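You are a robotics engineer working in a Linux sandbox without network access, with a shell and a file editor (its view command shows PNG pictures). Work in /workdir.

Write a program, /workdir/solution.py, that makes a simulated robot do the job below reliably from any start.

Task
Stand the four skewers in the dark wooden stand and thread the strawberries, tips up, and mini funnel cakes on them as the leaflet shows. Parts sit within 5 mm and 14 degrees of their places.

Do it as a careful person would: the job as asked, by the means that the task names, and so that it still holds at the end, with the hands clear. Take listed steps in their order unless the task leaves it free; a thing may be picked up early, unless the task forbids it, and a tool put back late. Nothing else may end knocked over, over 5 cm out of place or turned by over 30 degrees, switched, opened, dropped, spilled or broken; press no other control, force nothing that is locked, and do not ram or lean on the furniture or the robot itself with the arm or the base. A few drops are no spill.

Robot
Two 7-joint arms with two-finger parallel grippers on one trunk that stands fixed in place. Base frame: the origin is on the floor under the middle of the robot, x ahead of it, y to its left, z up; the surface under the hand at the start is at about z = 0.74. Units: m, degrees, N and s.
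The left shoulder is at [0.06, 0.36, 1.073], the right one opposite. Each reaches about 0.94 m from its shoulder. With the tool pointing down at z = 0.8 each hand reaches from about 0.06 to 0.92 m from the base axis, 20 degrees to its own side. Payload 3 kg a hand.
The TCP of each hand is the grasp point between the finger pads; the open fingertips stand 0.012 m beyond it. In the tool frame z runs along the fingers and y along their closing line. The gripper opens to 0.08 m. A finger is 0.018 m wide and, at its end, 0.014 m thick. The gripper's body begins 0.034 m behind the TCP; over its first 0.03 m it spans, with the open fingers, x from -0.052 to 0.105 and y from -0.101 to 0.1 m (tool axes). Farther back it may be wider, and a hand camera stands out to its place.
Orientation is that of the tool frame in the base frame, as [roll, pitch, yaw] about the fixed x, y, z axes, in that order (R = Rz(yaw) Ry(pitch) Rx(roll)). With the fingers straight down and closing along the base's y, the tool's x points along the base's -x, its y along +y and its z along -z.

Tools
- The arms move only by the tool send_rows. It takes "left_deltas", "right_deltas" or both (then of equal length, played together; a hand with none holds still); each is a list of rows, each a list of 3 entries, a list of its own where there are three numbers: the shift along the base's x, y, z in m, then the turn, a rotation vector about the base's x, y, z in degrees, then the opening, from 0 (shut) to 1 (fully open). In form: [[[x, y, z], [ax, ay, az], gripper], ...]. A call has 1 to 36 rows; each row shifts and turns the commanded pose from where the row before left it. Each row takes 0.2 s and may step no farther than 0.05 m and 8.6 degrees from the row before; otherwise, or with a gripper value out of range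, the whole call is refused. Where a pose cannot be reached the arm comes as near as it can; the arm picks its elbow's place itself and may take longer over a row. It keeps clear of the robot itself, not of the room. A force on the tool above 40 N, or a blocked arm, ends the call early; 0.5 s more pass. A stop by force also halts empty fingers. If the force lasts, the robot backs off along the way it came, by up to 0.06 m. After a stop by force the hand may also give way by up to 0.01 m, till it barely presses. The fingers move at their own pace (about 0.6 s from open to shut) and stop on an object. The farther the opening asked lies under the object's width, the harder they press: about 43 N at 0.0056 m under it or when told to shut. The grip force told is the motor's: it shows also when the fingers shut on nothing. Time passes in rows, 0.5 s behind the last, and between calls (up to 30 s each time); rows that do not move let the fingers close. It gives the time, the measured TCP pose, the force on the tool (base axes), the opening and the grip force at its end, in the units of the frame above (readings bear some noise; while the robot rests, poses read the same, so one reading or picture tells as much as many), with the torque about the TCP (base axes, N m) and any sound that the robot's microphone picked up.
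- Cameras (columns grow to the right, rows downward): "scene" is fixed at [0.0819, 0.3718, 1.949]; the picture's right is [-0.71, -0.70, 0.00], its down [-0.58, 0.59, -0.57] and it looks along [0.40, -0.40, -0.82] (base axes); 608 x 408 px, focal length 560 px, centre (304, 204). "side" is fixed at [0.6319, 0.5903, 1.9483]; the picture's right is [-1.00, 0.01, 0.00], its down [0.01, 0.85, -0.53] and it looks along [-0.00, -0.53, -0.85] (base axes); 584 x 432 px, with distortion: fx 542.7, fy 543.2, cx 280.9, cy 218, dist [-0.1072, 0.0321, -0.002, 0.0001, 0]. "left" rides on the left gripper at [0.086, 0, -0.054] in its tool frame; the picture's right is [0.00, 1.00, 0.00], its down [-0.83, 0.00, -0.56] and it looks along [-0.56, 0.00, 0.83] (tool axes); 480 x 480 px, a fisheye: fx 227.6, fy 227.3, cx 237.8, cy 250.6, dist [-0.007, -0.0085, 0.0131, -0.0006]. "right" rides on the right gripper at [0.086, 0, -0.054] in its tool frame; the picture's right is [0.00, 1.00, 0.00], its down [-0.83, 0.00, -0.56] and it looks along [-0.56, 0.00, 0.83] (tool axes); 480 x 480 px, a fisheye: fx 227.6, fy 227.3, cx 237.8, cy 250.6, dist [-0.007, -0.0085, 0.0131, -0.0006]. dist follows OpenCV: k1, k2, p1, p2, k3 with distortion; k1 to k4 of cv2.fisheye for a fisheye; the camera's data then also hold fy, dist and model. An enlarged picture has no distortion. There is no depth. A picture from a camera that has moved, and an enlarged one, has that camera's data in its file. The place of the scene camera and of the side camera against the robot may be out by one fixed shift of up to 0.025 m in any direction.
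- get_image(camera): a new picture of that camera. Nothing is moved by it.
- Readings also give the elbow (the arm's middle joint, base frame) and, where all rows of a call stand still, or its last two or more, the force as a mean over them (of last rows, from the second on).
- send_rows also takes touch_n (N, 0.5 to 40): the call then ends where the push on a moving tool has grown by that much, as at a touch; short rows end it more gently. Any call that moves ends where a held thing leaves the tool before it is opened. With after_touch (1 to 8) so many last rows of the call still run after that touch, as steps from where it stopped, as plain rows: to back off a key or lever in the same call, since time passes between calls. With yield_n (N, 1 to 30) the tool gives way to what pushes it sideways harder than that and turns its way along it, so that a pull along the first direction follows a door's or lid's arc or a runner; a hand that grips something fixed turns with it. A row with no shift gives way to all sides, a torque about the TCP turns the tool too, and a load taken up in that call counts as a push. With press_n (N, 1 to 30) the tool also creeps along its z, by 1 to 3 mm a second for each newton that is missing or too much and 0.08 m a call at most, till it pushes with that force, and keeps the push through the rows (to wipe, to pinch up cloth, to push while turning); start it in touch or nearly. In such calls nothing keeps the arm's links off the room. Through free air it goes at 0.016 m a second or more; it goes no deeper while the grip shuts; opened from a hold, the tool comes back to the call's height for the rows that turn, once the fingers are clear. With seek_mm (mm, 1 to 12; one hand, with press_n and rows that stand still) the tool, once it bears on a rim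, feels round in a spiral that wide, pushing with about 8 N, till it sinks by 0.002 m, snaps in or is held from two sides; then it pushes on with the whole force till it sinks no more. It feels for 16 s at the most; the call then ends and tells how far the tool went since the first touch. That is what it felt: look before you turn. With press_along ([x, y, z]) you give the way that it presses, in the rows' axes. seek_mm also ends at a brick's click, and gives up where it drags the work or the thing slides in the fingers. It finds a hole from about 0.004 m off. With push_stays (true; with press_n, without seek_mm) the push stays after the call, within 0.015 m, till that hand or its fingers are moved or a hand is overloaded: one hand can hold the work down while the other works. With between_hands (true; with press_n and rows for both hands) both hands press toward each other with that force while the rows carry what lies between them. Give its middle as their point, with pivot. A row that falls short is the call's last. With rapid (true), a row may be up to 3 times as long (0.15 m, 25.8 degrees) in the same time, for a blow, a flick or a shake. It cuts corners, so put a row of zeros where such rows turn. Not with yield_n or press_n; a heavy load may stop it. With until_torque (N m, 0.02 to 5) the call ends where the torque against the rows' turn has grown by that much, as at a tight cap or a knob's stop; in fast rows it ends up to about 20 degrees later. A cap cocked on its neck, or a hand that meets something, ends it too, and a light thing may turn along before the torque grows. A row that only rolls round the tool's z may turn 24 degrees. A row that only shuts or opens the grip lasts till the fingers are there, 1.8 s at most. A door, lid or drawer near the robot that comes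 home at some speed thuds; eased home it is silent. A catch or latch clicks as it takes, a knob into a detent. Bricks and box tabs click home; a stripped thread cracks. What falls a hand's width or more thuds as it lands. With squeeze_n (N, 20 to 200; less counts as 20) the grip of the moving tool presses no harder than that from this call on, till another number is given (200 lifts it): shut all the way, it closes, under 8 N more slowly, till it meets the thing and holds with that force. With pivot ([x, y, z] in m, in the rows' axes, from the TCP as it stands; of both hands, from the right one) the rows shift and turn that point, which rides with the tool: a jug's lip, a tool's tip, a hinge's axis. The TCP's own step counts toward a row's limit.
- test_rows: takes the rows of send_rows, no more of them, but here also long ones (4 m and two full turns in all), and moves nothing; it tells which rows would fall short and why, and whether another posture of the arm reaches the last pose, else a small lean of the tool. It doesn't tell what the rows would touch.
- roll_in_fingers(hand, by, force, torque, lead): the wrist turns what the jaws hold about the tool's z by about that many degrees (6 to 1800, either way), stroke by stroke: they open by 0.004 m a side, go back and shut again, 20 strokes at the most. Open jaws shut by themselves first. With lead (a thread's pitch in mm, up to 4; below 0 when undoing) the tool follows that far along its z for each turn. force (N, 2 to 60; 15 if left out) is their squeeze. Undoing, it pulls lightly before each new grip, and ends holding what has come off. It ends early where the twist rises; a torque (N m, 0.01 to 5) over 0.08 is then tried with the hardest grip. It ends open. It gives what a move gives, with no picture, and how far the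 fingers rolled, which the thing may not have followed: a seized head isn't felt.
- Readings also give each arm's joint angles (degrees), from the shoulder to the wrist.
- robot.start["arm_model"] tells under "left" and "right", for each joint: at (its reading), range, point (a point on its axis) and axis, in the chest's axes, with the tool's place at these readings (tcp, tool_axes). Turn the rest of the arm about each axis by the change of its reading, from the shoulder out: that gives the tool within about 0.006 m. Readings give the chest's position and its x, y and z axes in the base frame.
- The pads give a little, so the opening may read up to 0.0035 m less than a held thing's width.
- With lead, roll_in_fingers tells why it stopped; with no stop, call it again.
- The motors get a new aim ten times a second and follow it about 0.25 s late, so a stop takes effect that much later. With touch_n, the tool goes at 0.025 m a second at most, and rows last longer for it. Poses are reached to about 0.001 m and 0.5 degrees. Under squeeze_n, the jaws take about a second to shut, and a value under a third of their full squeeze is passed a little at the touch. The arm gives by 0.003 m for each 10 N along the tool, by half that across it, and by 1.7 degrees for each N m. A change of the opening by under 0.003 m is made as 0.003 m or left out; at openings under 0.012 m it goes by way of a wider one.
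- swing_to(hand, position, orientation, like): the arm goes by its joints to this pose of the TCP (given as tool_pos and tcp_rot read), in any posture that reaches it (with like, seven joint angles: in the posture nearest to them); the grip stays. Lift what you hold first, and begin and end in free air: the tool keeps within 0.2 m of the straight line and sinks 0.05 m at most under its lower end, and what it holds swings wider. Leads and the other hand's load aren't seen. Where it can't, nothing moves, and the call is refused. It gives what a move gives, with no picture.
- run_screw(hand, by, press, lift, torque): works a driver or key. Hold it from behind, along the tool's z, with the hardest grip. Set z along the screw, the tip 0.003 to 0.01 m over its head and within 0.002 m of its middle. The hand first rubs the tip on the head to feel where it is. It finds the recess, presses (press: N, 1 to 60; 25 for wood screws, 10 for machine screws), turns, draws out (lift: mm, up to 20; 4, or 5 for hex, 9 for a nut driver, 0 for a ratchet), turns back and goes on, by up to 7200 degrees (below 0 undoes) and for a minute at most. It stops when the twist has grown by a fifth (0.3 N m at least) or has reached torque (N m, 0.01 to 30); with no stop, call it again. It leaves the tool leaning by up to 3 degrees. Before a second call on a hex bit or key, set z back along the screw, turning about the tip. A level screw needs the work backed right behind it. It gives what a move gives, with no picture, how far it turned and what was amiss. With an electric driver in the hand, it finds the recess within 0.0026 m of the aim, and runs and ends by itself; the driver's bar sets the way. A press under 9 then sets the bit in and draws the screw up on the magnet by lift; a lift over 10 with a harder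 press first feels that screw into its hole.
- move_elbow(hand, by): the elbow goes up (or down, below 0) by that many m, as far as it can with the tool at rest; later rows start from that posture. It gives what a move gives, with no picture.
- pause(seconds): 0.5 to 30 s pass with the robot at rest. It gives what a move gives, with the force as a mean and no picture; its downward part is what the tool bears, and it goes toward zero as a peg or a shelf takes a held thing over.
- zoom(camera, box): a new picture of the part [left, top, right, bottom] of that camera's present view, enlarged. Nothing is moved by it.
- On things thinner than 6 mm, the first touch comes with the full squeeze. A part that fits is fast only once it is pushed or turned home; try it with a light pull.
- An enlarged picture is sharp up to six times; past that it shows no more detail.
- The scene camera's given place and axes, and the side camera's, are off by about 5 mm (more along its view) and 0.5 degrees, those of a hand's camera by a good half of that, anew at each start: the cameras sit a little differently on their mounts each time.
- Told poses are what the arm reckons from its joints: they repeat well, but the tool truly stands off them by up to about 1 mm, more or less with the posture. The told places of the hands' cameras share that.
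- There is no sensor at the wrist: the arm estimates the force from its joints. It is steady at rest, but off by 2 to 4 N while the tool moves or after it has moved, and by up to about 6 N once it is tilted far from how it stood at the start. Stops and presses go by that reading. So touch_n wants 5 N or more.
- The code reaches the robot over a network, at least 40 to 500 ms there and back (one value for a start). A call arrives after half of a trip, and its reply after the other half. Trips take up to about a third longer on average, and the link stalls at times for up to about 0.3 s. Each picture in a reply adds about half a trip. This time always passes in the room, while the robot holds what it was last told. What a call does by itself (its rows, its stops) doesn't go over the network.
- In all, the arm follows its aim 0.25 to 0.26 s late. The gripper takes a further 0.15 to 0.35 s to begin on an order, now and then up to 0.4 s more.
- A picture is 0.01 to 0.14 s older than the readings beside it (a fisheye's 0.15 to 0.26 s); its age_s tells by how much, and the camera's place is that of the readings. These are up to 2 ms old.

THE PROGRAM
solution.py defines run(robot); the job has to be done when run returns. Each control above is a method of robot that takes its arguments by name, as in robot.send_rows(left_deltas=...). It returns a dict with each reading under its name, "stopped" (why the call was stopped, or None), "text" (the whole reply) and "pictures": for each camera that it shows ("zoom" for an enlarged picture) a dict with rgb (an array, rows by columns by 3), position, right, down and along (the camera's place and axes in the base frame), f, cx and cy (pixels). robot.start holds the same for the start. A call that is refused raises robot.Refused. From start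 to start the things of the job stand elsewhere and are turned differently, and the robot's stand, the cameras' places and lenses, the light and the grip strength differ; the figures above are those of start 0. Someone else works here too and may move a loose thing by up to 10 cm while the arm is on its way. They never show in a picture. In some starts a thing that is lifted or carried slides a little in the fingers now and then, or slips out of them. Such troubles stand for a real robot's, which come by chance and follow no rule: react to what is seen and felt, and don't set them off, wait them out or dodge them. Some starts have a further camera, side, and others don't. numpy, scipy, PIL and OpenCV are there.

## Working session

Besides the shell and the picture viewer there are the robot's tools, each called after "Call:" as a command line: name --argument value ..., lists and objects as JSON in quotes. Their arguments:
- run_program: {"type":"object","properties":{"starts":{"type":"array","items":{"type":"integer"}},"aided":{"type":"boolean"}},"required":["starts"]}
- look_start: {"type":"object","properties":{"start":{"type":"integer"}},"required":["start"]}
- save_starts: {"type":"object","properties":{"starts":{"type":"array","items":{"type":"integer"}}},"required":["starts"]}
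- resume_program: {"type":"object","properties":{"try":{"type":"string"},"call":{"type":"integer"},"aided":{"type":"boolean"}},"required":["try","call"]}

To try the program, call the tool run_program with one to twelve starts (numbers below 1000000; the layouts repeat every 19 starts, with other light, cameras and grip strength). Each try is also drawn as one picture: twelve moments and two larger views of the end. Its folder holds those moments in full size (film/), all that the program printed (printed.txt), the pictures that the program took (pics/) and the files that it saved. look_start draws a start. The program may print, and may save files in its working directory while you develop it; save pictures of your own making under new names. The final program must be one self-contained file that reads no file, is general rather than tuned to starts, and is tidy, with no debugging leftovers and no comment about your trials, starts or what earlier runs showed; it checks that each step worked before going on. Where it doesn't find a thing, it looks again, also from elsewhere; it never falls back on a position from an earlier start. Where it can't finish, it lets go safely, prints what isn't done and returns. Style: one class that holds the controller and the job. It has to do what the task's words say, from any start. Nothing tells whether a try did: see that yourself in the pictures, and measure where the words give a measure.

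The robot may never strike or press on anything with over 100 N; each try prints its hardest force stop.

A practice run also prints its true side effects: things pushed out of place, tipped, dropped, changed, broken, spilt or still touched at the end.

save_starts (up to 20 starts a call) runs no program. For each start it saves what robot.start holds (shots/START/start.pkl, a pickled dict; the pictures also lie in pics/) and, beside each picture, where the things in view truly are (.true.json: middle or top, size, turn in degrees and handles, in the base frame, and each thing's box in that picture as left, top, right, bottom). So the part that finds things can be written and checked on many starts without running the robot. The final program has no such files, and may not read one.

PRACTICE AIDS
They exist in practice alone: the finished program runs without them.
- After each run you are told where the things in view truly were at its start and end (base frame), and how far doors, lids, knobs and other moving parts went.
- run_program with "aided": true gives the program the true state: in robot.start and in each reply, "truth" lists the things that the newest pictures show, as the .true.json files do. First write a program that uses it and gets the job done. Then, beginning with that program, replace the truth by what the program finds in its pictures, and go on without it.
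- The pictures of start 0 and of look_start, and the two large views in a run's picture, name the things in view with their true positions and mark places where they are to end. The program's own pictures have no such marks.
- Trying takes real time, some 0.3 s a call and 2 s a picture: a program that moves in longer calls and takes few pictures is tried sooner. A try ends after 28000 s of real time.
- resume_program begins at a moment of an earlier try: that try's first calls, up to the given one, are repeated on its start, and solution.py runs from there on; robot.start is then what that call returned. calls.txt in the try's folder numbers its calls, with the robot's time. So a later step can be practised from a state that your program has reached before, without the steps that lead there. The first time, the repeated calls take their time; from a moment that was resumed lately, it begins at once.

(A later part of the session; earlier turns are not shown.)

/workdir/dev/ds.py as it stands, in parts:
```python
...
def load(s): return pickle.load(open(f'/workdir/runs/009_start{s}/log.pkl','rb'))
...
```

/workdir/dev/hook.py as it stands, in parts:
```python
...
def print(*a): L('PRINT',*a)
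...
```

```bash
cd /workdir && cat solution.py | sed -n 1,420p
```

```text
"""Stand four skewers in their stand and thread strawberries and funnel cakes on them.

Lengths are in metres and angles in degrees unless a name or comment says otherwise.
"""
from itertools import product
from types import SimpleNamespace as Record

import cv2
import numpy as np
from scipy.ndimage import gaussian_filter1d, uniform_filter1d
from scipy.spatial.transform import Rotation

MM = 0.001
UP = np.array([0.0, 0.0, 1.0])

# The leaflet: what each of its steps puts at the four holes of the stand.
STEPS = (("skewer", "skewer", "skewer", "skewer"),
         ("berry", "cake", "cake", "berry"),
         ("cake", "berry", "berry", "cake"),
         ("berry", "cake", "cake", "berry"))

# Heights of the work place and sizes of the parts.
TABLE, BOARD, STAND = 0.740, 0.752, 0.786
HOLE_PITCH = 0.075
FOOT, COLLAR_TOP = 0.024, 0.036
LENGTH = {"berry": 0.034, "cake": 0.016, "skewer": 0.132}
# Each part is made of convex bodies of revolution: (height, radius) in mm.
SHAPE = {
    "berry": [[(0, 16.3), (5, 18), (9, 18.3), (14, 17.6), (20, 16.1), (26, 13.4), (34, 8.7)]],
    "cake": [[(0, 20.5), (2, 23.5), (5, 25), (8, 25.2), (12, 24.6), (16, 19)]],
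    "skewer": [[(36, 3), (120, 3), (132, 1.2)], [(24, 13.5), (36, 13.5)]],
    "holder": [[(0, 13), (24, 13)]],
    "hole": [[(0, 3.2)]],
}

# Where the fingers take a part (height on its axis), and how wide they come to it.
STANDING_GRASP = {"berry": 0.0138, "cake": 0.0138, "skewer": 0.104}
# How far (mm) the TCP may stay short of that, and what it costs a plan; a shallow grasp is the last resort.
STANDING_BACKS = (((0, 2, 4), 0), ((5, 6), 7))
LYING_GRASPS = {"berry": (0.02,), "cake": (0.008,), "skewer": np.arange(0.054, 0.11, 0.01)}
# A lying part may also be taken by its ends, a skewer by its collar's faces; the TCP then stays so many mm above.
ENDWISE_GRASP = {"berry": (0.017, (6, 8, 10, 12)), "skewer": (0.03, (18, 19))}
OPEN_WIDTH = {"berry": 0.05, "cake": 0.064, "skewer": 0.02}
# Soft food is felt for with ever narrower openings: the first one, the last one, and the force (N) that holds it.
FEEL = {"berry": (0.0385, 0.031, 0.45), "cake": (0.0535, 0.047, 0.9)}
FIRST_TOUCH = 0.22
# The fingers travel by whole millimetres, and squeeze on if they meet a thing before they have passed the opening
# asked. So on food they are asked for this much more than where they are to land.
SHORT_OF = 0.00025
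FINGER_STIFFNESS = 3500  # N/m
# How much a place has to look like a part, and the share of a held part's outline that has to lie on edges.
LEAST_LIKENESS = {"berry": 0.25, "cake": 0.12, "skewer": 0.35}
SURE = 0.4  # what is less like a skewer may be something else
HELD_MATCH = {"berry": 0.55, "cake": 0.35, "skewer": 0.4}

# The arms: shoulder, middle of the wrist's roll, resting place and its joint angles, how far the hand may go over
# to the other side, and where the survey pictures are taken.
ARMS = {
    "right": ((0.06, -0.36, 1.073), 45, (0.42, -0.44, 1.08), [-13, -32, 0, 149, 0, 64, -13], 0.32, (-0.5, -0.3, -0.1)),
    "left": ((0.06, 0.36, 1.073), -45, (0.38, 0.55, 1.08), [-31, -32, 0, 149, 0, 64, -31], 0.22, (0.4, 0.2, 0.0)),
}
SURVEY_PLACES = ((0.54, 0.0), (0.58, 0.05), (0.5, -0.05), (0.58, -0.05), (0.5, 0.05))  # ahead, and shifted sideways
MEETING = np.array([0.5, 0.0, 1.0])  # where the left hand passes a skewer to the right one
FULL_WIDTH = 0.08
DOWN = np.diag([-1.0, 1.0, -1.0])
# The hand without its fingers, as cross-sections (z, x from, x to, y from, y to), with the air each piece needs.
HAND = (([(-0.034, -0.024, 0.024, -0.102, 0.102), (-0.05, -0.032, 0.032, -0.102, 0.102),
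          (-0.1, -0.032, 0.032, -0.102, 0.102)], 0.004),
        ([(-0.04, -0.052, -0.02, -0.022, 0.022), (-0.1, -0.052, -0.02, -0.022, 0.022)], 0.005),
        ([(-0.038, 0.066, 0.105, -0.022, 0.022), (-0.06, 0.03, 0.105, -0.022, 0.022),
          (-0.1, 0.03, 0.105, -0.022, 0.022)], 0.005),
        ([(-0.1, -0.05, 0.05, -0.05, 0.05), (-0.27, -0.09, 0.09, -0.09, 0.09)], 0.01))
# The forearm as balls of one radius: how far each lies along the wrist's hinge, and back toward the elbow.
FOREARM = np.array([(-0.02, 0), (0.035, 0), (0.085, 0), (0.085, 0.07), (0.06, 0.14), (0, 0.2), (0, 0.28)])
FOREARM_RADIUS = 0.066
# Sideways margins round obstacles, and what it costs a plan to have no more than that.
MARGINS, MARGIN_COSTS = (0.002, 0.004, 0.008, 0.014, 0.022), np.array([np.inf, 6.0, 2.5, 1.0, 0.3, 0.0])

# The hand camera's nominal mount and the middle of an open finger pad, in the tool frame.
MOUNT_AT = np.array([0.0862, 0.0, -0.0545])
MOUNT_AXES = np.array([[0, 1, 0], [-0.82688, 0, -0.56237], [-0.56237, 0, 0.82688]]).T
PAD_MIDDLE = np.array([-0.0016, 0.046, 0.0035])

# The grid of the maps seen from above.
CELL = 0.002
GRID = np.dstack(np.meshgrid(np.arange(0.34, 0.96, CELL), np.arange(-0.8, 0.68, CELL), indexing="ij"))


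def unit(v):
    v = np.asarray(v, float)
    return v / (np.linalg.norm(v, axis=-1, keepdims=True) + 1e-12)


def turn(vector):
    return Rotation.from_rotvec(vector, degrees=True).as_matrix()


def angle(a, b):
    return np.degrees(np.arccos(np.clip(unit(a) @ unit(b), -1, 1)))


def frame(axis):
    """Axes whose third is the given one."""
    x = unit(np.cross([0, 1, 0] if abs(axis[1]) < 0.9 else UP, axis))
    return np.array([x, np.cross(axis, x), axis]).T


def lathe(profile, n=40):
    a = np.linspace(0, 2 * np.pi, n, endpoint=False)
    return np.vstack([np.c_[r * np.cos(a), r * np.sin(a), np.full(n, h)] for h, r in profile]) * MM


def part(kind, at, axis=UP, girth=1.0):
    """A part with the middle of its lower end at `at`; girth scales its radius."""
    return Record(kind=kind, at=np.array(at, float), axis=unit(axis), girth=girth, match=0.0)


def centred(kind, centre, axis):
    return part(kind, centre - unit(axis) * LENGTH[kind] / 2, axis)


def along(thing, height):
    return thing.at + thing.axis * height


def middle(thing):
    return along(thing, LENGTH.get(thing.kind, 0) / 2)


def lies(thing):
    return 50 < angle(thing.axis, UP) < 150


def fallen(thing):
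    return thing.kind == "skewer" and lies(thing)


def apart(a, b):
    """Whether two sightings are two parts; a lying skewer's collar may look like another part."""
    if fallen(a) and fallen(b):
        return np.linalg.norm((middle(a) - middle(b))[:2]) > 0.06
    a, b = (along(thing, COLLAR_TOP) if fallen(thing) else middle(thing) for thing in (a, b))
    return np.linalg.norm((a - b)[:2]) > 0.03


def bodies(thing, shape=None):
    scale = [thing.girth, thing.girth, 1]
    return [thing.at + lathe(p) * scale @ frame(thing.axis).T for p in shape or SHAPE[thing.kind]]


def fingers(width):
    """The tips and shanks of both fingers, in the form of HAND."""
    tip, shank = ((0.012, 0, 0.015), (-0.006, 0, 0.015)), ((-0.005, 0.006, 0.015), (-0.034, 0, 0.04))
    return [([(z, -0.0095, 0.0095, side * (width / 2 + inner), side * (width / 2 + outer))
              for z, inner, outer in rows], air) for side in (-1, 1) for rows, air in ((tip, 0.0012), (shank, 0.003))]


def corners(sections):
    return np.array([(x, y, s[0]) for s in sections for x in s[1:3] for y in s[3:5]])


def project(view, points):
    d = (points - view.at) @ view.axes
    return d[..., :2] / np.maximum(d[..., 2:], 1e-3) * view.f + view.centre


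def rays(view, pixels):
    d = (np.asarray(pixels) - view.centre) / view.f
    return np.concatenate([d, np.ones(d.shape[:-1] + (1,))], axis=-1) @ view.axes.T


def sample(image, pixels):
    p = np.asarray(pixels, np.float32)
    return cv2.remap(image, p[..., 0], p[..., 1], cv2.INTER_LINEAR)


def blur(image, sigma):
    return cv2.GaussianBlur(image.astype(np.float32), (0, 0), sigma)


def disc(radius):
    n = int(round(radius))
    return cv2.getStructuringElement(cv2.MORPH_ELLIPSE, (2 * n + 1, 2 * n + 1))


def hide(mask, view, points, margin=0):
    """Clear what a convex body covers in a view's mask."""
    hull = cv2.convexHull(np.clip(project(view, points), -5000, 5000).round().astype(np.int32))
    cv2.fillConvexPoly(mask, hull, 0)
    if margin:
        cv2.polylines(mask, [hull], True, 0, 2 * margin)


def make_view(picture, shift, offset, white, width):
    """A hand camera's enlarged picture: brightness, redness, yellowness, true place and free pixels."""
    log = np.log(blur(picture["rgb"], 0.7) + 5)
    image = np.dstack([np.log(np.exp(log).mean(2)), -np.diff(log, axis=2) - white]).astype(np.float32)
    axes = Rotation.from_matrix(np.array([picture["right"], picture["down"], picture["along"]]).T).as_matrix()
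    tool = axes @ MOUNT_AXES.T
    told = np.array(picture["position"]) - shift
    view = Record(image=image, rgb=picture["rgb"], at=told + tool @ offset, axes=axes, f=picture["f"],
                  centre=np.array([picture["cx"], picture["cy"]]) - 0.5, tcp=told - tool @ MOUNT_AT, tool=tool,
                  free=np.ones(image.shape[:2], np.uint8), close=False)
    for sections, _ in fingers(width) + [(HAND[0][0][:2], 0)]:
        hide(view.free, view, view.tcp + corners(sections) @ tool.T, 1 + int(view.f / 200))
    return view


def outline(view, points, count):
    """Evenly spaced points of a convex body's outline: in space, in the picture, and their normals there."""
    pixels = project(view, points)
    i = cv2.convexHull(pixels.astype(np.float32), returnPoints=False)[:, 0]
    j = np.roll(i, -1)
    side = pixels[j] - pixels[i]
    length = np.linalg.norm(side, axis=1)
    start = np.r_[0, np.cumsum(length)]
    wanted = (np.arange(count) + 0.5) / count * start[-1]
    k = np.searchsorted(start, wanted) - 1
    space = points[i[k]] + ((wanted - start[k]) / length[k])[:, None] * (points[j[k]] - points[i[k]])
    at = project(view, space)
    normal = unit(side[k][:, ::-1] * [1, -1])
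    normal *= np.sign(((at - pixels[i].mean(0)) * normal).sum(1))[:, None]
    return space, at, normal


def find_edges(view, at, normal, scale, reach, kind):
    """How far outside the given outline points (mm) the part's edge lies, and how clear it is (0 to 1)."""
    step, pad = 0.15, 16
    n = int(reach / step) + pad
    s = np.arange(-n, n + 1) * step
    across = normal[:, ::-1] * [1, -1]
    spread = (-1.5, -0.75, 0, 0.75, 1.5) if kind == "skewer" else (-0.4, 0, 0.4)
    line = np.mean([sample(view.image, at[:, None] + (normal[:, None] * s[:, None] + across[:, None] * d)
                           * scale[:, None, None]) for d in spread], axis=0)
    line[..., 1] = np.minimum(line[..., 1], 0.85)
    sigma = max(1.0, 0.7 / (scale.mean() * step))
    fall = -gaussian_filter1d(line, sigma, axis=1, order=1) * sigma * 2.5

    def beyond(values):
        return np.roll(uniform_filter1d(values, 10, axis=1), -9, axis=1)

    if kind == "hole":
        clear = -fall[..., 0] / 0.3
    elif kind == "berry":
        clear = fall[..., 1] * np.clip((0.85 - beyond(line[..., 1])) / 0.3, 0.1, 1) / 0.15
        if view.close:
            clear = np.maximum(clear, np.minimum(np.linalg.norm(fall, axis=2) / 0.15, 1) * (beyond(line[..., 1]) < 0.6))
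    elif kind == "cake":
        size = np.linalg.norm(fall, axis=2)
        warm = np.clip(np.roll(beyond(line[..., 2]), 18, axis=1) / 0.3, 0, 1)
        clear = np.minimum(size, 0.25) * np.clip(1 - beyond(size) / (size + 1e-3), 0, 1) * warm / 0.12
    else:
        clear = np.linalg.norm(fall, axis=2) / 0.06
    clear, s = np.maximum(clear[:, pad:-pad], 0), s[pad:-pad]
    liked = np.sqrt(clear) * np.exp(-0.5 * (s / reach) ** 2)
    liked[:, 1:-1] *= (clear[:, 1:-1] >= clear[:, 2:]) & (clear[:, 1:-1] >= clear[:, :-2])
    k, row = liked[:, 1:-1].argmax(1) + 1, np.arange(len(at))
    a, b, c = clear[row, k - 1], clear[row, k], clear[row, k + 1]
    offset = s[k] + step * np.clip(0.5 * (a - c) / np.minimum(a - 2 * b + c, -1e-9), -0.5, 0.5)
    return offset, np.minimum(b, 1) * (liked[row, k] > 0)


def fit(guess, views, reaches=(5, 3, 2, 1.5, 1), shift=10.0, lean=30.0, girth=0.02, shape=None, pivot=None):
    """Fit a part's outlines to the edges in the views.

    shift (mm, one value or one a base axis), lean (about the point `pivot` up its axis) and girth tell how
    far the guess may be out. The result's match is the share of the outline that lies on edges.
    """
    kind = guess.kind
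    pivot = LENGTH.get(kind, 0) / 2 if pivot is None else pivot
    noise = {"cake": 0.7, "berry": 0.5}.get(kind, 0.2)
    prior = np.r_[np.ones(3) / shift, np.ones(2) / lean, 1 / girth] ** 2
    thing, moved = part(kind, guess.at, guess.axis, guess.girth), np.zeros(6)
    for reach in reaches:
        centre, tilts = along(thing, pivot), frame(thing.axis)[:, :2]
        solids, rows, offsets, clear = bodies(thing, shape), [], [], []
        for view in views:
            for k, solid in enumerate(solids):
                free = view.free.copy()
                for other in solids[:k]:
                    hide(free, view, other, 3)
                space, at, normal = outline(view, solid, 24 if kind == "hole" else 60)
                seen = sample(free, at[None])[0] > 0
                if seen.any():
                    space, at, normal = space[seen], at[seen], normal[seen]
                    scale = view.f / ((space - view.at) @ view.axes[:, 2]) * MM
                    offset, weight = find_edges(view, at, normal, scale, reach, kind)
                    out = np.c_[normal, -((at - view.centre) * normal).sum(1) / view.f] @ view.axes.T
                    arm = (space - centre) / MM
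                    radial = arm - np.outer(arm @ thing.axis, thing.axis)
                    rows.append(np.c_[out, np.radians(np.cross(arm, out) @ tilts), (radial * out).sum(1)])
                    offsets.append(offset)
                    clear.append(weight)
        if not rows:
            return thing
        rows, offsets, clear = np.vstack(rows), np.concatenate(offsets), np.concatenate(clear)
        change = np.zeros(6)
        for slack in np.geomspace(max(reach, noise), max(reach / 4, noise), 5):
            weight = 0.15 * clear / (1 + ((offsets - rows @ change) / slack) ** 2) ** 2 / noise ** 2
            change = np.linalg.solve(rows.T * weight @ rows + np.diag(prior), rows.T * weight @ offsets - prior * moved)
        moved += change
        axis = turn(tilts @ change[3:5]) @ thing.axis
        thing = part(kind, centre + change[:3] * MM - axis * pivot, axis, thing.girth * (1 + change[5]))
        thing.match = np.mean(clear * np.exp(-0.5 * ((offsets - rows @ change) / (1.3 * noise)) ** 2))
    return thing


def camera_offset(views):
    """Where a hand camera truly sits against its nominal mount, from the open pads; None if they aren't clear."""
    view, grey = views[0], blur(np.max([v.rgb.max(2) for v in views], axis=0), 0.8)
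    sights = []
    for side in (-1, 1):
        u, v = project(view, view.tcp + view.tool @ (PAD_MIDDLE * [1, side, 1])).astype(int)
        left, top = max(u - 60, 0), max(v - 65, 0)
        crop = grey[top:v + 65, left:u + 60]
        # The pad's edge lies where the darkest pixels' brightness climbs fastest.
        levels = np.percentile(crop, np.arange(8, 16, 0.25))
        edge = levels[2 + (levels[4:] - levels[:-4]).argmax()]
        mask = cv2.morphologyEx(np.uint8(crop < edge), cv2.MORPH_OPEN, np.ones((5, 5)))
        count, _, stats, centres = cv2.connectedComponentsWithStats(mask)
        if count < 2:
            return None
        k = 1 + stats[1:, cv2.CC_STAT_AREA].argmax()
        sights.append(rays(view, centres[k] + [left, top]) @ view.tool)
    depth = 2 * PAD_MIDDLE[1] / (sights[1][1] - sights[0][1])
    offset = PAD_MIDDLE * [1, 0, 1] - depth * np.mean(sights, axis=0) - MOUNT_AT
    level = depth * np.linalg.norm((sights[1] - sights[0])[[0, 2]])
    return offset if level < 0.0015 and np.linalg.norm(offset) < 0.016 else None


def cells(points):
    index = np.round((points[..., :2] - GRID[0, 0]) / CELL).astype(int)
    return np.clip(index[..., 0], 0, GRID.shape[0] - 1), np.clip(index[..., 1], 0, GRID.shape[1] - 1)


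def overhead(views, z):
    """Brightness, redness, yellowness and roughness at height z, mostly from the steepest view of each cell."""
    points = np.dstack([GRID, np.full(GRID.shape[:2], z)])
    total, weights = 0, 1e-9
    for view in views:
        pixels = project(view, points)
        bright = view.image[..., 0]
        size = 0.002 * view.f / (view.at[2] - np.mean(z))
        rough = np.abs(blur(bright, 0.3 * size) - blur(bright, 1.3 * size))
        weight = sample(view.free, pixels) * unit(view.at - points)[..., 2] ** 16
        total = total + sample(blur(np.dstack([view.image, rough]), 0.3 * size), pixels) * weight[..., None]
        weights = weights + weight
    return (total / weights[..., None]).astype(np.float32)


def ring_mean(image, inner, outer, sector=None):
    """The mean of a map over a ring round each cell, or over one of the ring's eight sectors."""
    n = int(outer / CELL) + 1
    x, y = np.mgrid[-n:n + 1, -n:n + 1] * CELL
    radius = np.hypot(x, y)
    kernel = np.clip((outer - radius) / CELL + 0.5, 0, 1) * np.clip((radius - inner) / CELL + 0.5, 0, 1)
    if sector is not None:
        kernel *= np.maximum(np.cos(np.arctan2(y, x) - sector * np.pi / 4) - 0.8, 0)
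    return cv2.filter2D(image.astype(np.float32), -1, kernel / kernel.sum())


def peaks(score, least, spacing):
    """The places of a map's peaks, best first."""
    score, found = score.copy(), []
    while score.max() > least and len(found) < 16:
        place = GRID[np.unravel_index(score.argmax(), score.shape)]
        found.append((place, score.max()))
        score[np.linalg.norm(GRID - place, axis=2) < spacing] = 0
    return found


def likeness(kind, views, level):
    """A map of how much each place looks like the middle of a berry, a cake or a standing skewer's collar."""
    if kind == "skewer":
        top = overhead(views, level + COLLAR_TOP)
        pale = top[..., 0] - 1.5 * top[..., 2]
        steps = np.sort([ring_mean(pale, 0.008, 0.012, k) - ring_mean(pale, 0.015, 0.019, k) for k in range(8)], 0)
        wood = ring_mean((top[..., 2] > 0.25) & (top[..., 1] < 0.6), 0, 0.012) > 0.9
        return 3 * steps[1:4].mean(0) * wood
    top = overhead(views, level + (0.012 if kind == "berry" else 0.009))
    red, yellow, rough = top[..., 1], top[..., 2], top[..., 3]
    if kind == "berry":
        cloth = (red > 0.25) & (red < 1.2) & (yellow < 0.25)
        return ring_mean(np.clip((red - 0.5 * yellow - 0.35) / 0.7, 0, 1), 0, 0.018) - ring_mean(cloth, 0.026, 0.036)
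    crust = np.clip((rough - 0.015) / 0.04, 0, 1) * (yellow > 0.4) * (red < 0.8)
    crust *= np.clip((red - np.median(red[yellow > 0.4]) + 0.02) / 0.1, 0.2, 1)
    filled = np.sort([ring_mean(crust, 0.008, 0.024, k) for k in range(8)], 0)
    return filled[:4].mean(0) * (1 - ring_mean(crust, 0.029, 0.035))


def slid(image, by):
    """A map that holds in each cell the value from so much farther on."""
    return cv2.warpAffine(image, np.float32([[1, 0, -by[1] / CELL], [0, 1, -by[0] / CELL]]), image.shape[1::-1])


def line_mean(image, way, length):
    """The mean of a map over a line through each cell."""
    n = int(length / CELL / 2) + 1
    offsets = np.moveaxis(np.mgrid[-n:n + 1, -n:n + 1], 0, 2)
    kernel = np.clip(1 - np.abs(offsets @ [-way[1], way[0]]), 0, 1) * (np.abs(offsets @ way) < length / CELL / 2)
    return cv2.filter2D(image, -1, np.float32(kernel / kernel.sum()))


def lying_skewers(views, level, allowed):
    """Rough poses of lying skewers: a shaft and a collar across it, both paler or yellower than what is beside them."""
    z = level + 0.011
    top = overhead(views, z)
    wood, tone = (top[..., 2] > 0.2) & (top[..., 1] < 0.6) & allowed, top[..., ::2].copy()

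    def ridge(way, length, aside):
        line = line_mean(tone, way, length)
        return np.clip(np.minimum(line - slid(line, aside), line - slid(line, -aside)).max(2) / 0.11, 0, 1) * wood

    scores, ways = [], []
    for heading in range(0, 180, 4):
        way, across = turn([0, 0, heading])[:2, :2].T
        shaft = line_mean(ridge(way, 0.012, 0.006 * across), way, 0.08)
        bar = ridge(across, 0.006, 0.011 * way)
        rims = slid(bar, 0.009 * across), slid(bar, -0.009 * across)
        collar = np.sqrt(0.7 * np.minimum(*rims) + 0.3 * np.maximum(*rims))
```

```bash
cd /workdir && sed -n 420,1432p solution.py | grep -n "Setback\|did not find\|is seen at place\|not seen between\|def " | head -140
```

```text
12:def fit_standing_skewer(rough, views):
14:    def attempt(axis, lean):
26:def fit_lying_skewer(rough, views):
39:def find_board(views):
60:def outside(box, points):
65:def find_holes(views, board):
80:def shell(width):
98:def raise_to(heights, thing):
108:def room_costs(widened, places, axes, width):
120:def lean_to(start, end):
125:def tool_axes(yaw, pitch=0.0):
130:def lean_and_yaw(hand, place, axes):
139:def spare_reach(hand, place, pointing=-UP):
147:def dot(a, b):
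151:def posture(hand, places, axes):
176:def arm_costs(hand, widened, places, axes, steepest):
189:def between(hand, start, end, step):
199:def into_tool(thing, place, axes):
203:def out_of_tool(held, place, axes):
207:def holds(thing):
230:def heading_of(way):
234:def endwise(held):
239:def pitch_of(held):
244:def ranked(hand, options, widened, kind, steepest=52, slanted=True):
263:    def __init__(self, robot):
281:    def pose(self, hand):
285:    def opening(self, hand):
288:    def rows(self, hand, poses):
292:    def move(self, hand, waypoints, step=0.04, **options):
313:    def miss(self, hand):
318:    def shift(self, hand, by, step=0.02, **options):
321:    def set_width(self, hand, width):
330:    def grip_force(self, hand):
333:    def route(self, hand, goal):
350:    def twisted(self, hand):
355:    def park(self, hand):
365:    def travel(self, hand, place, axes=DOWN):
374:    def picture(self, hand, points, margin=0.0):
385:    def view(self, hand, picture):
388:    def look(self, hand, points, margin):
391:    def survey(self, ahead, aside):
422:    def level(self, places):
426:    def without_stacks(self, views):
433:    def spot(self, kind, views, lying=False):
450:    def doubt(self, thing):
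454:    def is_new(self, thing):
458:    def take_stock(self, views):
489:    def heights(self, without=(), fenced=True):
497:    def widened(self, without=()):
503:    def viewpoints(self, hand, spot):
518:    def inspect(self, thing, wide=False):
534:    def measure(self, thing):
548:    def merit(self, thing):
553:    def rested(self, skewer):
562:    def best_fit(self, rough, views):
583:    def see_held(self, hand, also=(), resting=False):
592:        def attempt(slide, tilt):
607:            raise RuntimeError(f"the {kind} is not seen between the fingers")
611:    def next_on(self, kind, index):
618:    def confirm(self, kind, index):
628:            raise RuntimeError(f"no {kind} is seen at place {index + 1}")
633:    def grasps(self, hand, thing, widened):
644:    def seat(self, held, index):
651:    def seatings(self, hand, held, index, widened):
659:    def free_spots(self, hand, kind, index, without=()):
664:        def distance(free):
678:    def settings(self, hand, held, spots, widened, pitches):
691:    def standings(self, hand, held, spots, widened):
698:    def layings(self, hand, held, spots, widened):
711:    def handings(self, hand, held):
716:    def plan(self, thing, index):
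746:    def grip(self, hand, kind, thickness=0.006):
768:        raise RuntimeError(f"the fingers did not find the {kind}")
770:    def hold(self, hand, thing):
779:    def pick(self, thing, grasp):
804:    def check_hold(self, hand, also=()):
811:    def let_go(self, hand, slanted=False):
819:    def set_down(self, hand, end):
828:    def hand_over(self):
848:    def hover(self, hand, index, target, gap):
862:    def stand_skewer(self, hand, index):
881:    def thread(self, hand, index):
900:    def choose(self, kind, index):
907:        def cost(thing):
915:    def bring(self, kind, index):
933:    def still_holds(self, hand):
942:    def empty(self, hand, index, persist):
960:    def worked(self, step, *arguments):
966:            print(f"Setback: {trouble}")
969:    def look_round(self, count=0):
975:    def place(self, kind, index):
989:    def withdraw(self, hand):
996:    def follow_leaflet(self):
1002:    def run(self):
1012:def run(robot):
```

```bash
cd /workdir && cat > dev/listz.py <<'EOF'
import sys,json,glob,numpy as np
d=f'runs/{sys.argv[1]}_start{sys.argv[2]}/'
Z=[(f,json.load(open(f))) for f in sorted(glob.glob(d+'pics/*_zoom.json'),key=lambda f:int(f.split('/')[-1].split('_')[0]))]
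T=[float(l.split()[1]) for l in open(d+'calls.txt') if 'zoom' in l]
for k,(f,c) in enumerate(Z):
    if abs(c['position'][2]-1.0945)<0.003 and c['f']<500:
        print(k,f.split('/')[-1],T[k],np.round(c['position'],3),round(c['f']))
print(len(Z),len(T))
EOF
python3 dev/listz.py 045 137; echo; python3 dev/listz.py 045 133
```

```text
0 005_zoom.json 6.6 [ 0.455 -0.502  1.093] 219
1 006_zoom.json 7.0 [ 0.455 -0.502  1.093] 222
2 008_zoom.json 9.3 [ 0.454 -0.302  1.094] 219
3 009_zoom.json 9.7 [ 0.454 -0.302  1.094] 222
4 012_zoom.json 12.0 [ 0.454 -0.102  1.093] 222
5 013_zoom.json 12.4 [ 0.454 -0.102  1.093] 222
6 018_zoom.json 19.0 [0.454 0.4   1.094] 220
7 019_zoom.json 19.4 [0.454 0.4   1.094] 222
8 021_zoom.json 21.7 [0.454 0.2   1.094] 221
9 022_zoom.json 22.1 [0.454 0.2   1.094] 222
10 025_zoom.json 24.4 [ 0.454 -0.     1.094] 220
11 026_zoom.json 24.8 [0.454 0.    1.094] 222
64 178_zoom.json 222.6 [ 0.454 -0.502  1.092] 216
65 180_zoom.json 225.1 [ 0.454 -0.301  1.093] 214
66 182_zoom.json 227.7 [ 0.454 -0.101  1.092] 215
67 187_zoom.json 234.3 [0.453 0.4   1.095] 217
68 189_zoom.json 236.7 [0.453 0.2   1.094] 217
69 191_zoom.json 239.3 [0.454 0.    1.094] 217
108 361_zoom.json 453.0 [ 0.454 -0.501  1.094] 217
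109 363_zoom.json 455.4 [ 0.454 -0.301  1.094] 217
110 365_zoom.json 458.0 [ 0.454 -0.101  1.094] 217
111 370_zoom.json 466.7 [0.453 0.4   1.096] 219
112 372_zoom.json 469.1 [0.454 0.201 1.094] 216
113 375_zoom.json 472.2 [0.454 0.    1.094] 214
145 485_zoom.json 621.1 [ 0.455 -0.501  1.093] 215
146 487_zoom.json 623.5 [ 0.455 -0.301  1.093] 215
147 489_zoom.json 625.9 [ 0.454 -0.101  1.093] 217
148 493_zoom.json 632.6 [0.454 0.4   1.094] 216
149 495_zoom.json 635.0 [0.454 0.2   1.095] 216
150 497_zoom.json 637.4 [4.540e-01 1.000e-03 1.095e+00] 216
207 707_zoom.json 933.8 [ 0.455 -0.501  1.094] 214
208 709_zoom.json 936.3 [ 0.456 -0.301  1.094] 215
209 711_zoom.json 938.8 [ 0.455 -0.101  1.094] 216
210 715_zoom.json 946.0 [0.455 0.4   1.094] 217
211 717_zoom.json 948.4 [0.454 0.201 1.094] 217
212 719_zoom.json 950.8 [0.454 0.    1.094] 217
278 278

0 005_zoom.json 6.0 [ 0.453 -0.502  1.094] 222
1 006_zoom.json 6.4 [ 0.453 -0.501  1.094] 222
2 008_zoom.json 8.7 [ 0.453 -0.301  1.094] 222
3 009_zoom.json 9.0 [ 0.453 -0.302  1.094] 222
4 012_zoom.json 11.5 [ 0.453 -0.102  1.094] 221
5 013_zoom.json 11.9 [ 0.453 -0.102  1.094] 222
6 018_zoom.json 18.6 [0.453 0.4   1.094] 221
7 019_zoom.json 18.9 [0.453 0.4   1.094] 222
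8 021_zoom.json 21.3 [0.453 0.2   1.094] 221
9 022_zoom.json 21.6 [0.453 0.2   1.094] 222
10 025_zoom.json 23.9 [ 0.454 -0.     1.095] 221
11 026_zoom.json 24.3 [0.454 0.    1.095] 222
64 175_zoom.json 218.7 [ 0.454 -0.501  1.094] 225
65 177_zoom.json 221.1 [ 0.454 -0.301  1.094] 226
66 180_zoom.json 223.7 [ 0.454 -0.102  1.094] 225
67 184_zoom.json 230.6 [0.454 0.4   1.095] 219
68 186_zoom.json 233.0 [0.454 0.2   1.095] 219
69 189_zoom.json 235.5 [0.454 0.    1.095] 219
126 387_zoom.json 498.8 [ 0.452 -0.502  1.094] 225
127 389_zoom.json 501.3 [ 0.452 -0.302  1.094] 226
128 391_zoom.json 503.7 [ 0.452 -0.102  1.094] 226
129 397_zoom.json 512.4 [0.453 0.401 1.094] 219
130 399_zoom.json 514.7 [0.453 0.2   1.094] 219
131 401_zoom.json 517.1 [4.530e-01 1.000e-03 1.094e+00] 219
183 594_zoom.json 781.1 [ 0.453 -0.502  1.096] 227
184 597_zoom.json 784.8 [ 0.452 -0.302  1.096] 227
185 600_zoom.json 787.4 [ 0.452 -0.102  1.095] 227
186 604_zoom.json 794.7 [0.453 0.401 1.094] 219
187 606_zoom.json 797.0 [0.453 0.2   1.095] 219
188 608_zoom.json 799.4 [4.530e-01 1.000e-03 1.094e+00] 219
220 715_zoom.json 945.5 [ 0.453 -0.501  1.095] 227
221 717_zoom.json 948.6 [ 0.454 -0.302  1.095] 227
222 719_zoom.json 951.0 [ 0.453 -0.102  1.095] 227
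223 723_zoom.json 957.7 [0.454 0.4   1.095] 218
224 725_zoom.json 960.2 [0.454 0.2   1.094] 219
225 727_zoom.json 962.8 [ 0.454 -0.     1.095] 219
282 282
```

```bash
cd /workdir && cat > dev/strip.py <<'EOF'
import sys,json,glob,cv2,numpy as np
run,s,a,b,out=sys.argv[1],sys.argv[2],int(sys.argv[3]),int(sys.argv[4]),sys.argv[5]
d=f'runs/{run}_start{s}/'
Z=[(f,json.load(open(f))) for f in sorted(glob.glob(d+'pics/*_zoom.json'),key=lambda f:int(f.split('/')[-1].split('_')[0]))]
T=[float(l.split()[1]) for l in open(d+'calls.txt') if 'zoom' in l]
tiles=[]
for j in range(a,b):
    t=cv2.resize(cv2.imread(Z[j][0].replace('.json','.png')),(250,250),interpolation=cv2.INTER_AREA)
    p=Z[j][1]['position']
    cv2.putText(t,f"{j} t{T[j]:.0f} {p[0]:.2f} {p[1]:.2f} {p[2]:.3f}",(2,14),0,0.45,(0,255,255),1); tiles.append(t)
while len(tiles)%6: tiles.append(np.zeros_like(tiles[0]))
cv2.imwrite(out,np.vstack([np.hstack(tiles[i:i+6]) for i in range(0,len(tiles),6)]))
EOF
python3 dev/strip.py 045 137 136 160 tmp/c.png; python3 dev/strip.py 045 133 180 204 tmp/d.png
```

```text
(no output)
```

View /workdir/tmp/c.png

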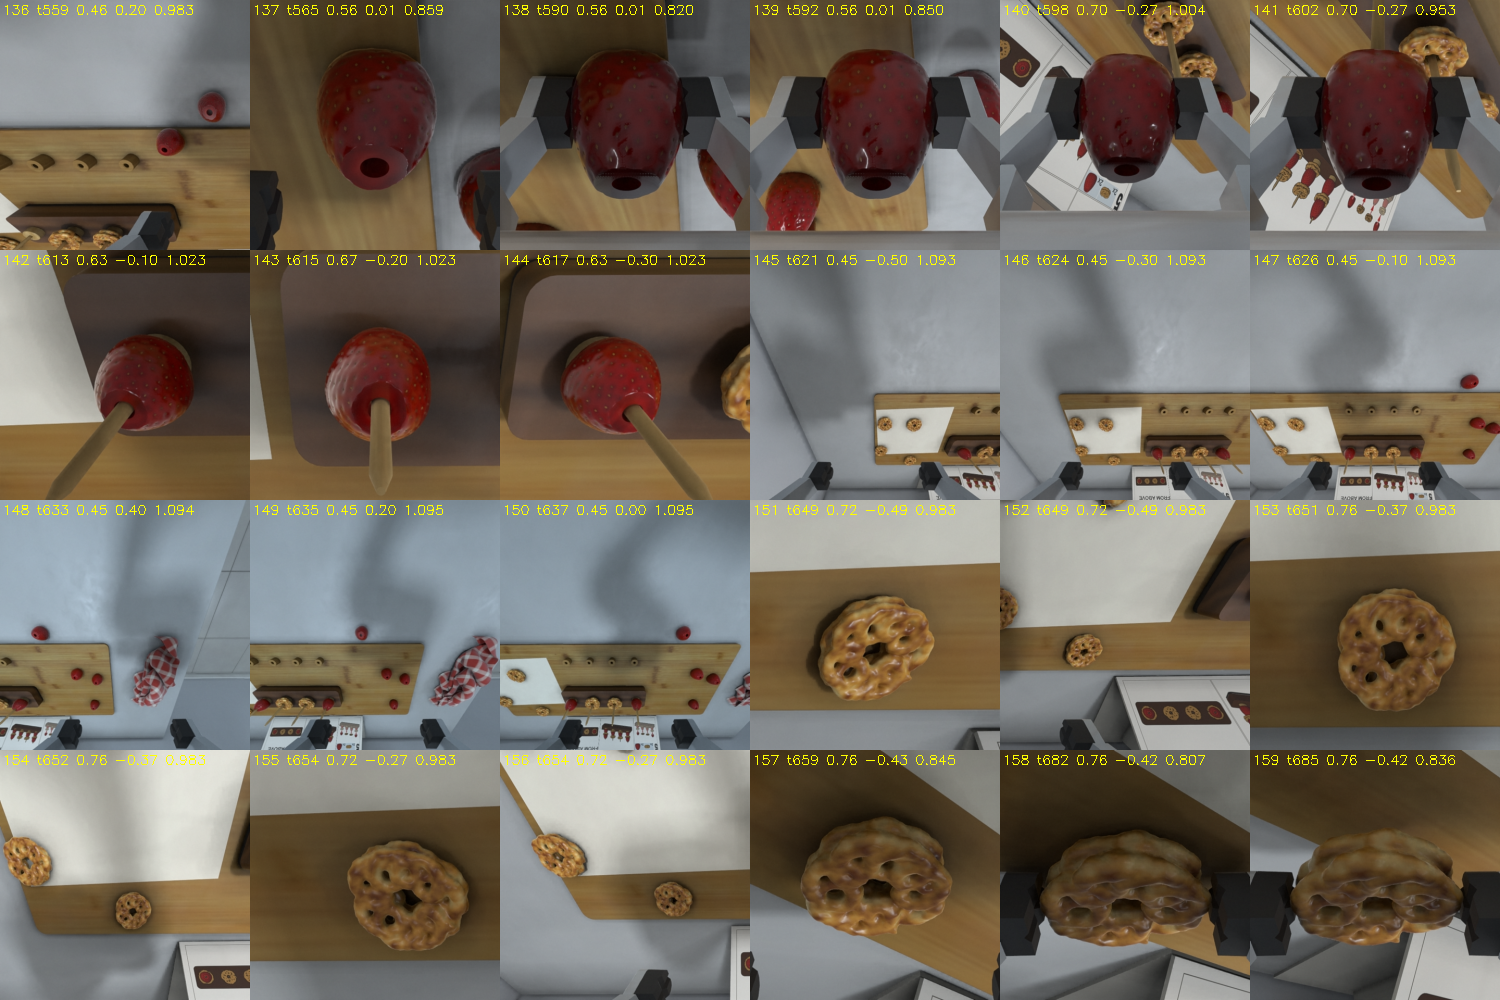

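View /workdir/tmp/d.png

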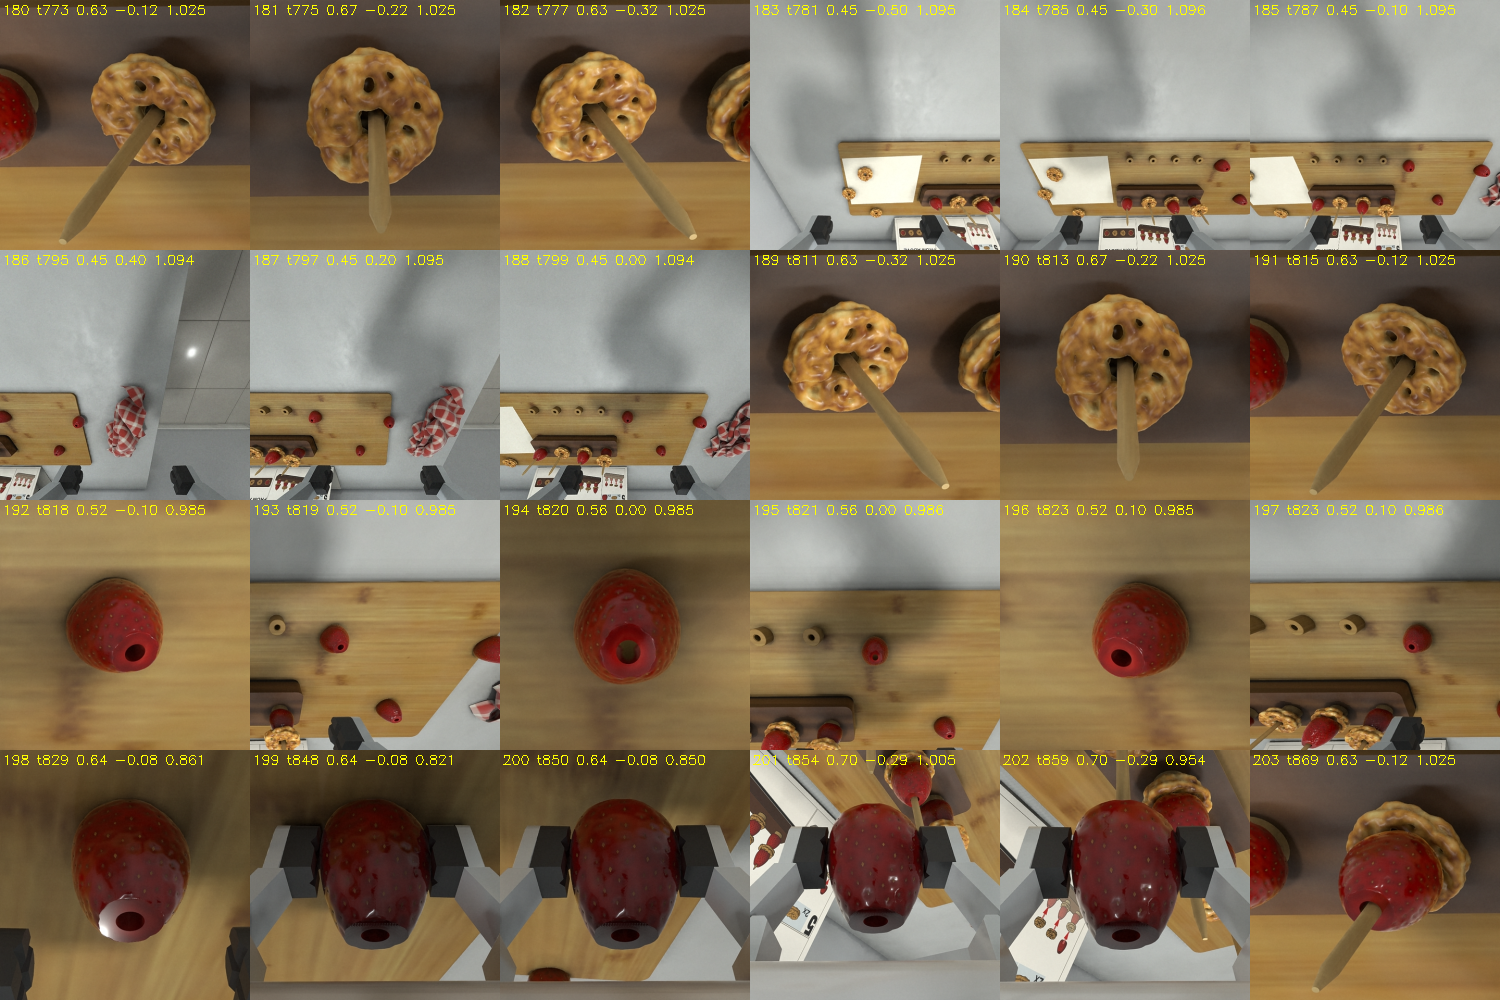

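```bash
cd /workdir && python3 dev/strip.py 045 137 96 126 tmp/c.png; sed -n 1160,1235p solution.py
```

```text
                return min(plans, key=lambda p: p.grasp.cost + p.end.cost)
        raise RuntimeError(f"there is no free way to take the {thing.kind}")

    # ----- Handling -----

    def grip(self, hand, kind, thickness=0.006):
        """Shut the fingers on a skewer, or close in on soft food a millimetre at a time until they just bear on it."""
        if kind == "skewer":
            self.set_width(hand, 0.0)
            if not -0.003 < self.opening(hand) - thickness < 0.002:
                raise RuntimeError("the fingers did not get the skewer")
            return
        widest, narrowest, enough = FEEL[kind]
        self.set_width(hand, widest + 0.008)
        above = self.opening(hand) - 0.004
        self.set_width(hand, above)
        touched = False
        while above > narrowest + 0.004:
            # The smallest move is 3 mm, so each step is 4 mm in and 3 mm out. The reading is coarse, hence the mean.
            above = (above + self.opening(hand)) / 2
            self.set_width(hand, above - 0.004 + SHORT_OF)
            force = self.grip_force(hand)
            if force > enough or touched and force > FIRST_TOUCH:
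                return
            touched = force > FIRST_TOUCH
            above += force / FINGER_STIFFNESS - MM
            self.set_width(hand, above + SHORT_OF)
        raise RuntimeError(f"the fingers did not find the {kind}")

    def hold(self, hand, thing):
        """Enter a part as held; the fingers have drawn it to their middle."""
        held = into_tool(thing, *self.pose(hand))
        if endwise(held):
            held.at[1] -= along(held, ENDWISE_GRASP[held.kind][0])[1]
        else:
            held = part(held.kind, held.at * [1, 0, 1], held.axis * [1, 0, 1], held.girth)
        hand.held = held

    def pick(self, thing, grasp):
        """Take a part, with a last look just above it."""
        hand, kind = grasp.hand, thing.kind
        back = -grasp.axes[:, 2] * 0.04
        hand.width = OPEN_WIDTH[kind] if kind != "skewer" else 0.05
        self.travel(hand, grasp.place + back, grasp.axes)
        view = self.look(hand, bodies(thing), 0.014)
        seen = fit(thing, [view], (4, 3, 2, 1.5, 1), shift=[3, 3, 0.1], lean=0.3, girth=0.01)
        if seen.match < 0.35 or np.linalg.norm(seen.at - thing.at) > 0.004:
            raise RuntimeError(f"the {kind} has moved")
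        place = grasp.place + middle(seen) - middle(thing)
        lag = hand.aim[0] - view.tcp
        hand.width = OPEN_WIDTH[kind]
        self.move(hand, [(place + lag + back, grasp.axes)])
        if self.move(hand, [(place + lag, grasp.axes)], 0.004, touch_n=6):
            raise RuntimeError(f"the hand touched something on its way to the {kind}")
        self.grip(hand, kind, COLLAR_TOP - FOOT if endwise(grasp.held) else 0.006)
        self.loose = [other for other in self.loose if other is not thing]
        if kind == "skewer" and seen.axis[2] > 0.9:
            self.holders.append(part("holder", seen.at))
        self.hold(hand, seen)
        self.see_held(hand, resting=True)
        self.shift(hand, UP * (0.05 if kind == "skewer" else 0.03), 0.01)
        self.check_hold(hand)

    def check_hold(self, hand, also=()):
        """A view of the held part, and whether it sits as before. Food that has slid far has to be taken anew."""
        view, moved, turned = self.see_held(hand, also)
        if hand.held.kind != "skewer" and (np.linalg.norm(moved) > 0.004 or turned > 7):
            raise RuntimeError(f"the {hand.held.kind} has slid in the fingers")
        return view, np.linalg.norm(moved) < 0.004 and turned < 2

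    def let_go(self, hand, slanted=False):
        """Open the fingers and draw the hand away."""
        width = OPEN_WIDTH[hand.held.kind] if hand.held else min(self.opening(hand) + 0.01, FULL_WIDTH)
        for _ in range(2):
            self.set_width(hand, width)
        hand.held = None
```

View /workdir/tmp/c.png

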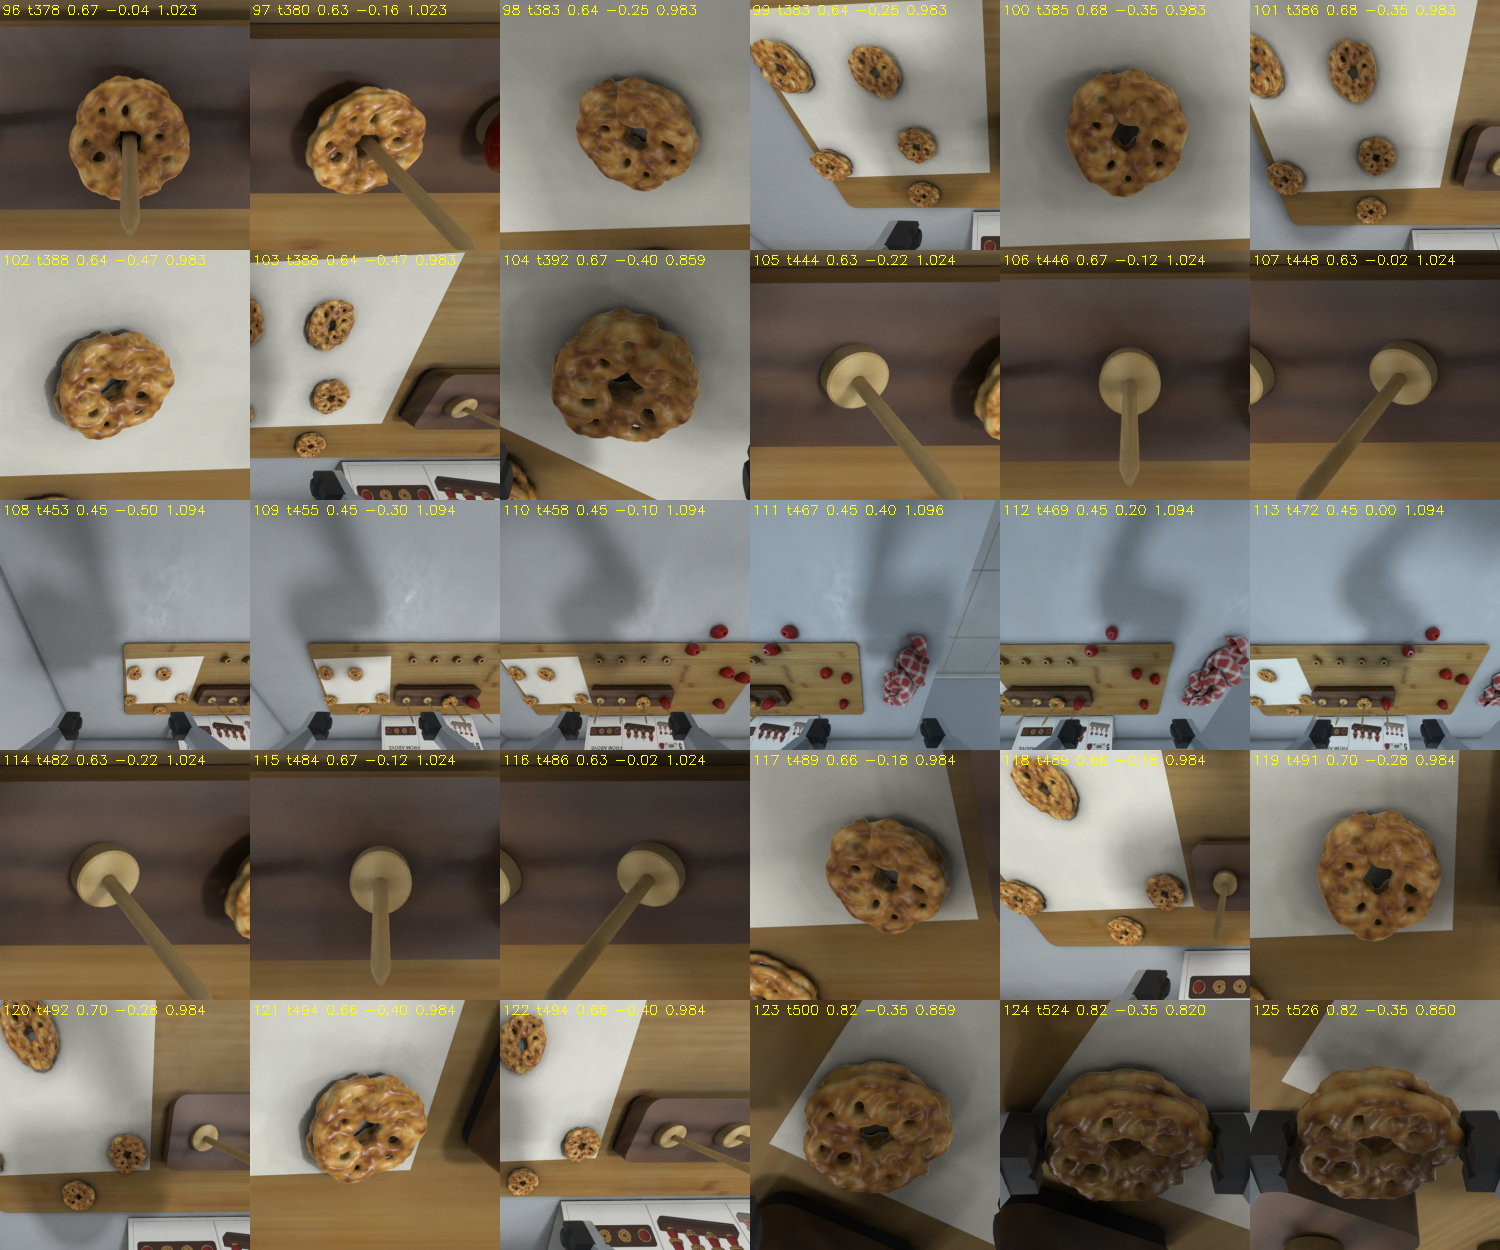

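```bash
cd /workdir && python3 -m py_compile solution.py && echo compiles; grep -nE "open\(|truth|imwrite|imread|pickle|np\.(save|load)|start ?[0-9]|TODO|debug" solution.py; grep -n "^class \|print(" solution.py; sed -n 1376,1432p solution.py
```

```text
compiles
679:class SkewerJob:
1385:            print(f"Setback: {trouble}")
1428:                print(f"Not done at place {index + 1} from the left: {', '.join(missing)}")

    # ----- The job -----

    def worked(self, step, *arguments):
        """Do a step; if it fails, say why."""
        try:
            step(*arguments)
            return True
        except (RuntimeError, ValueError, IndexError, cv2.error, self.robot.Refused) as trouble:
            print(f"Setback: {trouble}")
            return False

    def look_round(self, count=0):
        """Survey the work place, from other places with each count."""
        places = np.roll(SURVEY_PLACES, -count, axis=0)
        if not any(self.worked(self.survey, *place) for place in places):
            raise RuntimeError("the work place could not be looked over")

    def place(self, kind, index):
        """Do one step of the leaflet, again and again with a new look round, until it is seen to be done."""
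        for count in range(10):
            if not self.worked(self.bring, kind, index):
                for hand in self.hands:
                    if not any(self.worked(self.empty, hand, index, attempt < 2) for attempt in range(4)):
                        raise RuntimeError(f"the {hand.name} hand could not be cleared")
            if self.worked(self.confirm, kind, index):
                return
            self.look_round(count)
            if self.worked(self.confirm, kind, index):
                return
        raise RuntimeError(f"the {kind} did not get to place {index + 1}")

    def withdraw(self, hand):
        """Lower what a hand still holds until it rests, let go, and park the hand."""
        if hand.held:
            self.worked(lambda: self.shift(hand, UP * (TABLE - hand.aim[0][2]), 0.004, touch_n=6))
            self.worked(self.let_go, hand)
        self.worked(self.park, hand)

    def follow_leaflet(self):
        for kinds in STEPS:
            self.look_round()
            for index, kind in enumerate(kinds):
                self.place(kind, index)

    def run(self):
        self.worked(self.follow_leaflet)
        for hand in self.hands:
            self.withdraw(hand)
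        for index, stack in enumerate(self.stacks):
            missing = [kinds[index] for kinds in STEPS[len(stack):]]
            if missing:
                print(f"Not done at place {index + 1} from the left: {', '.join(missing)}")


def run(robot):
    SkewerJob(robot).run()
```

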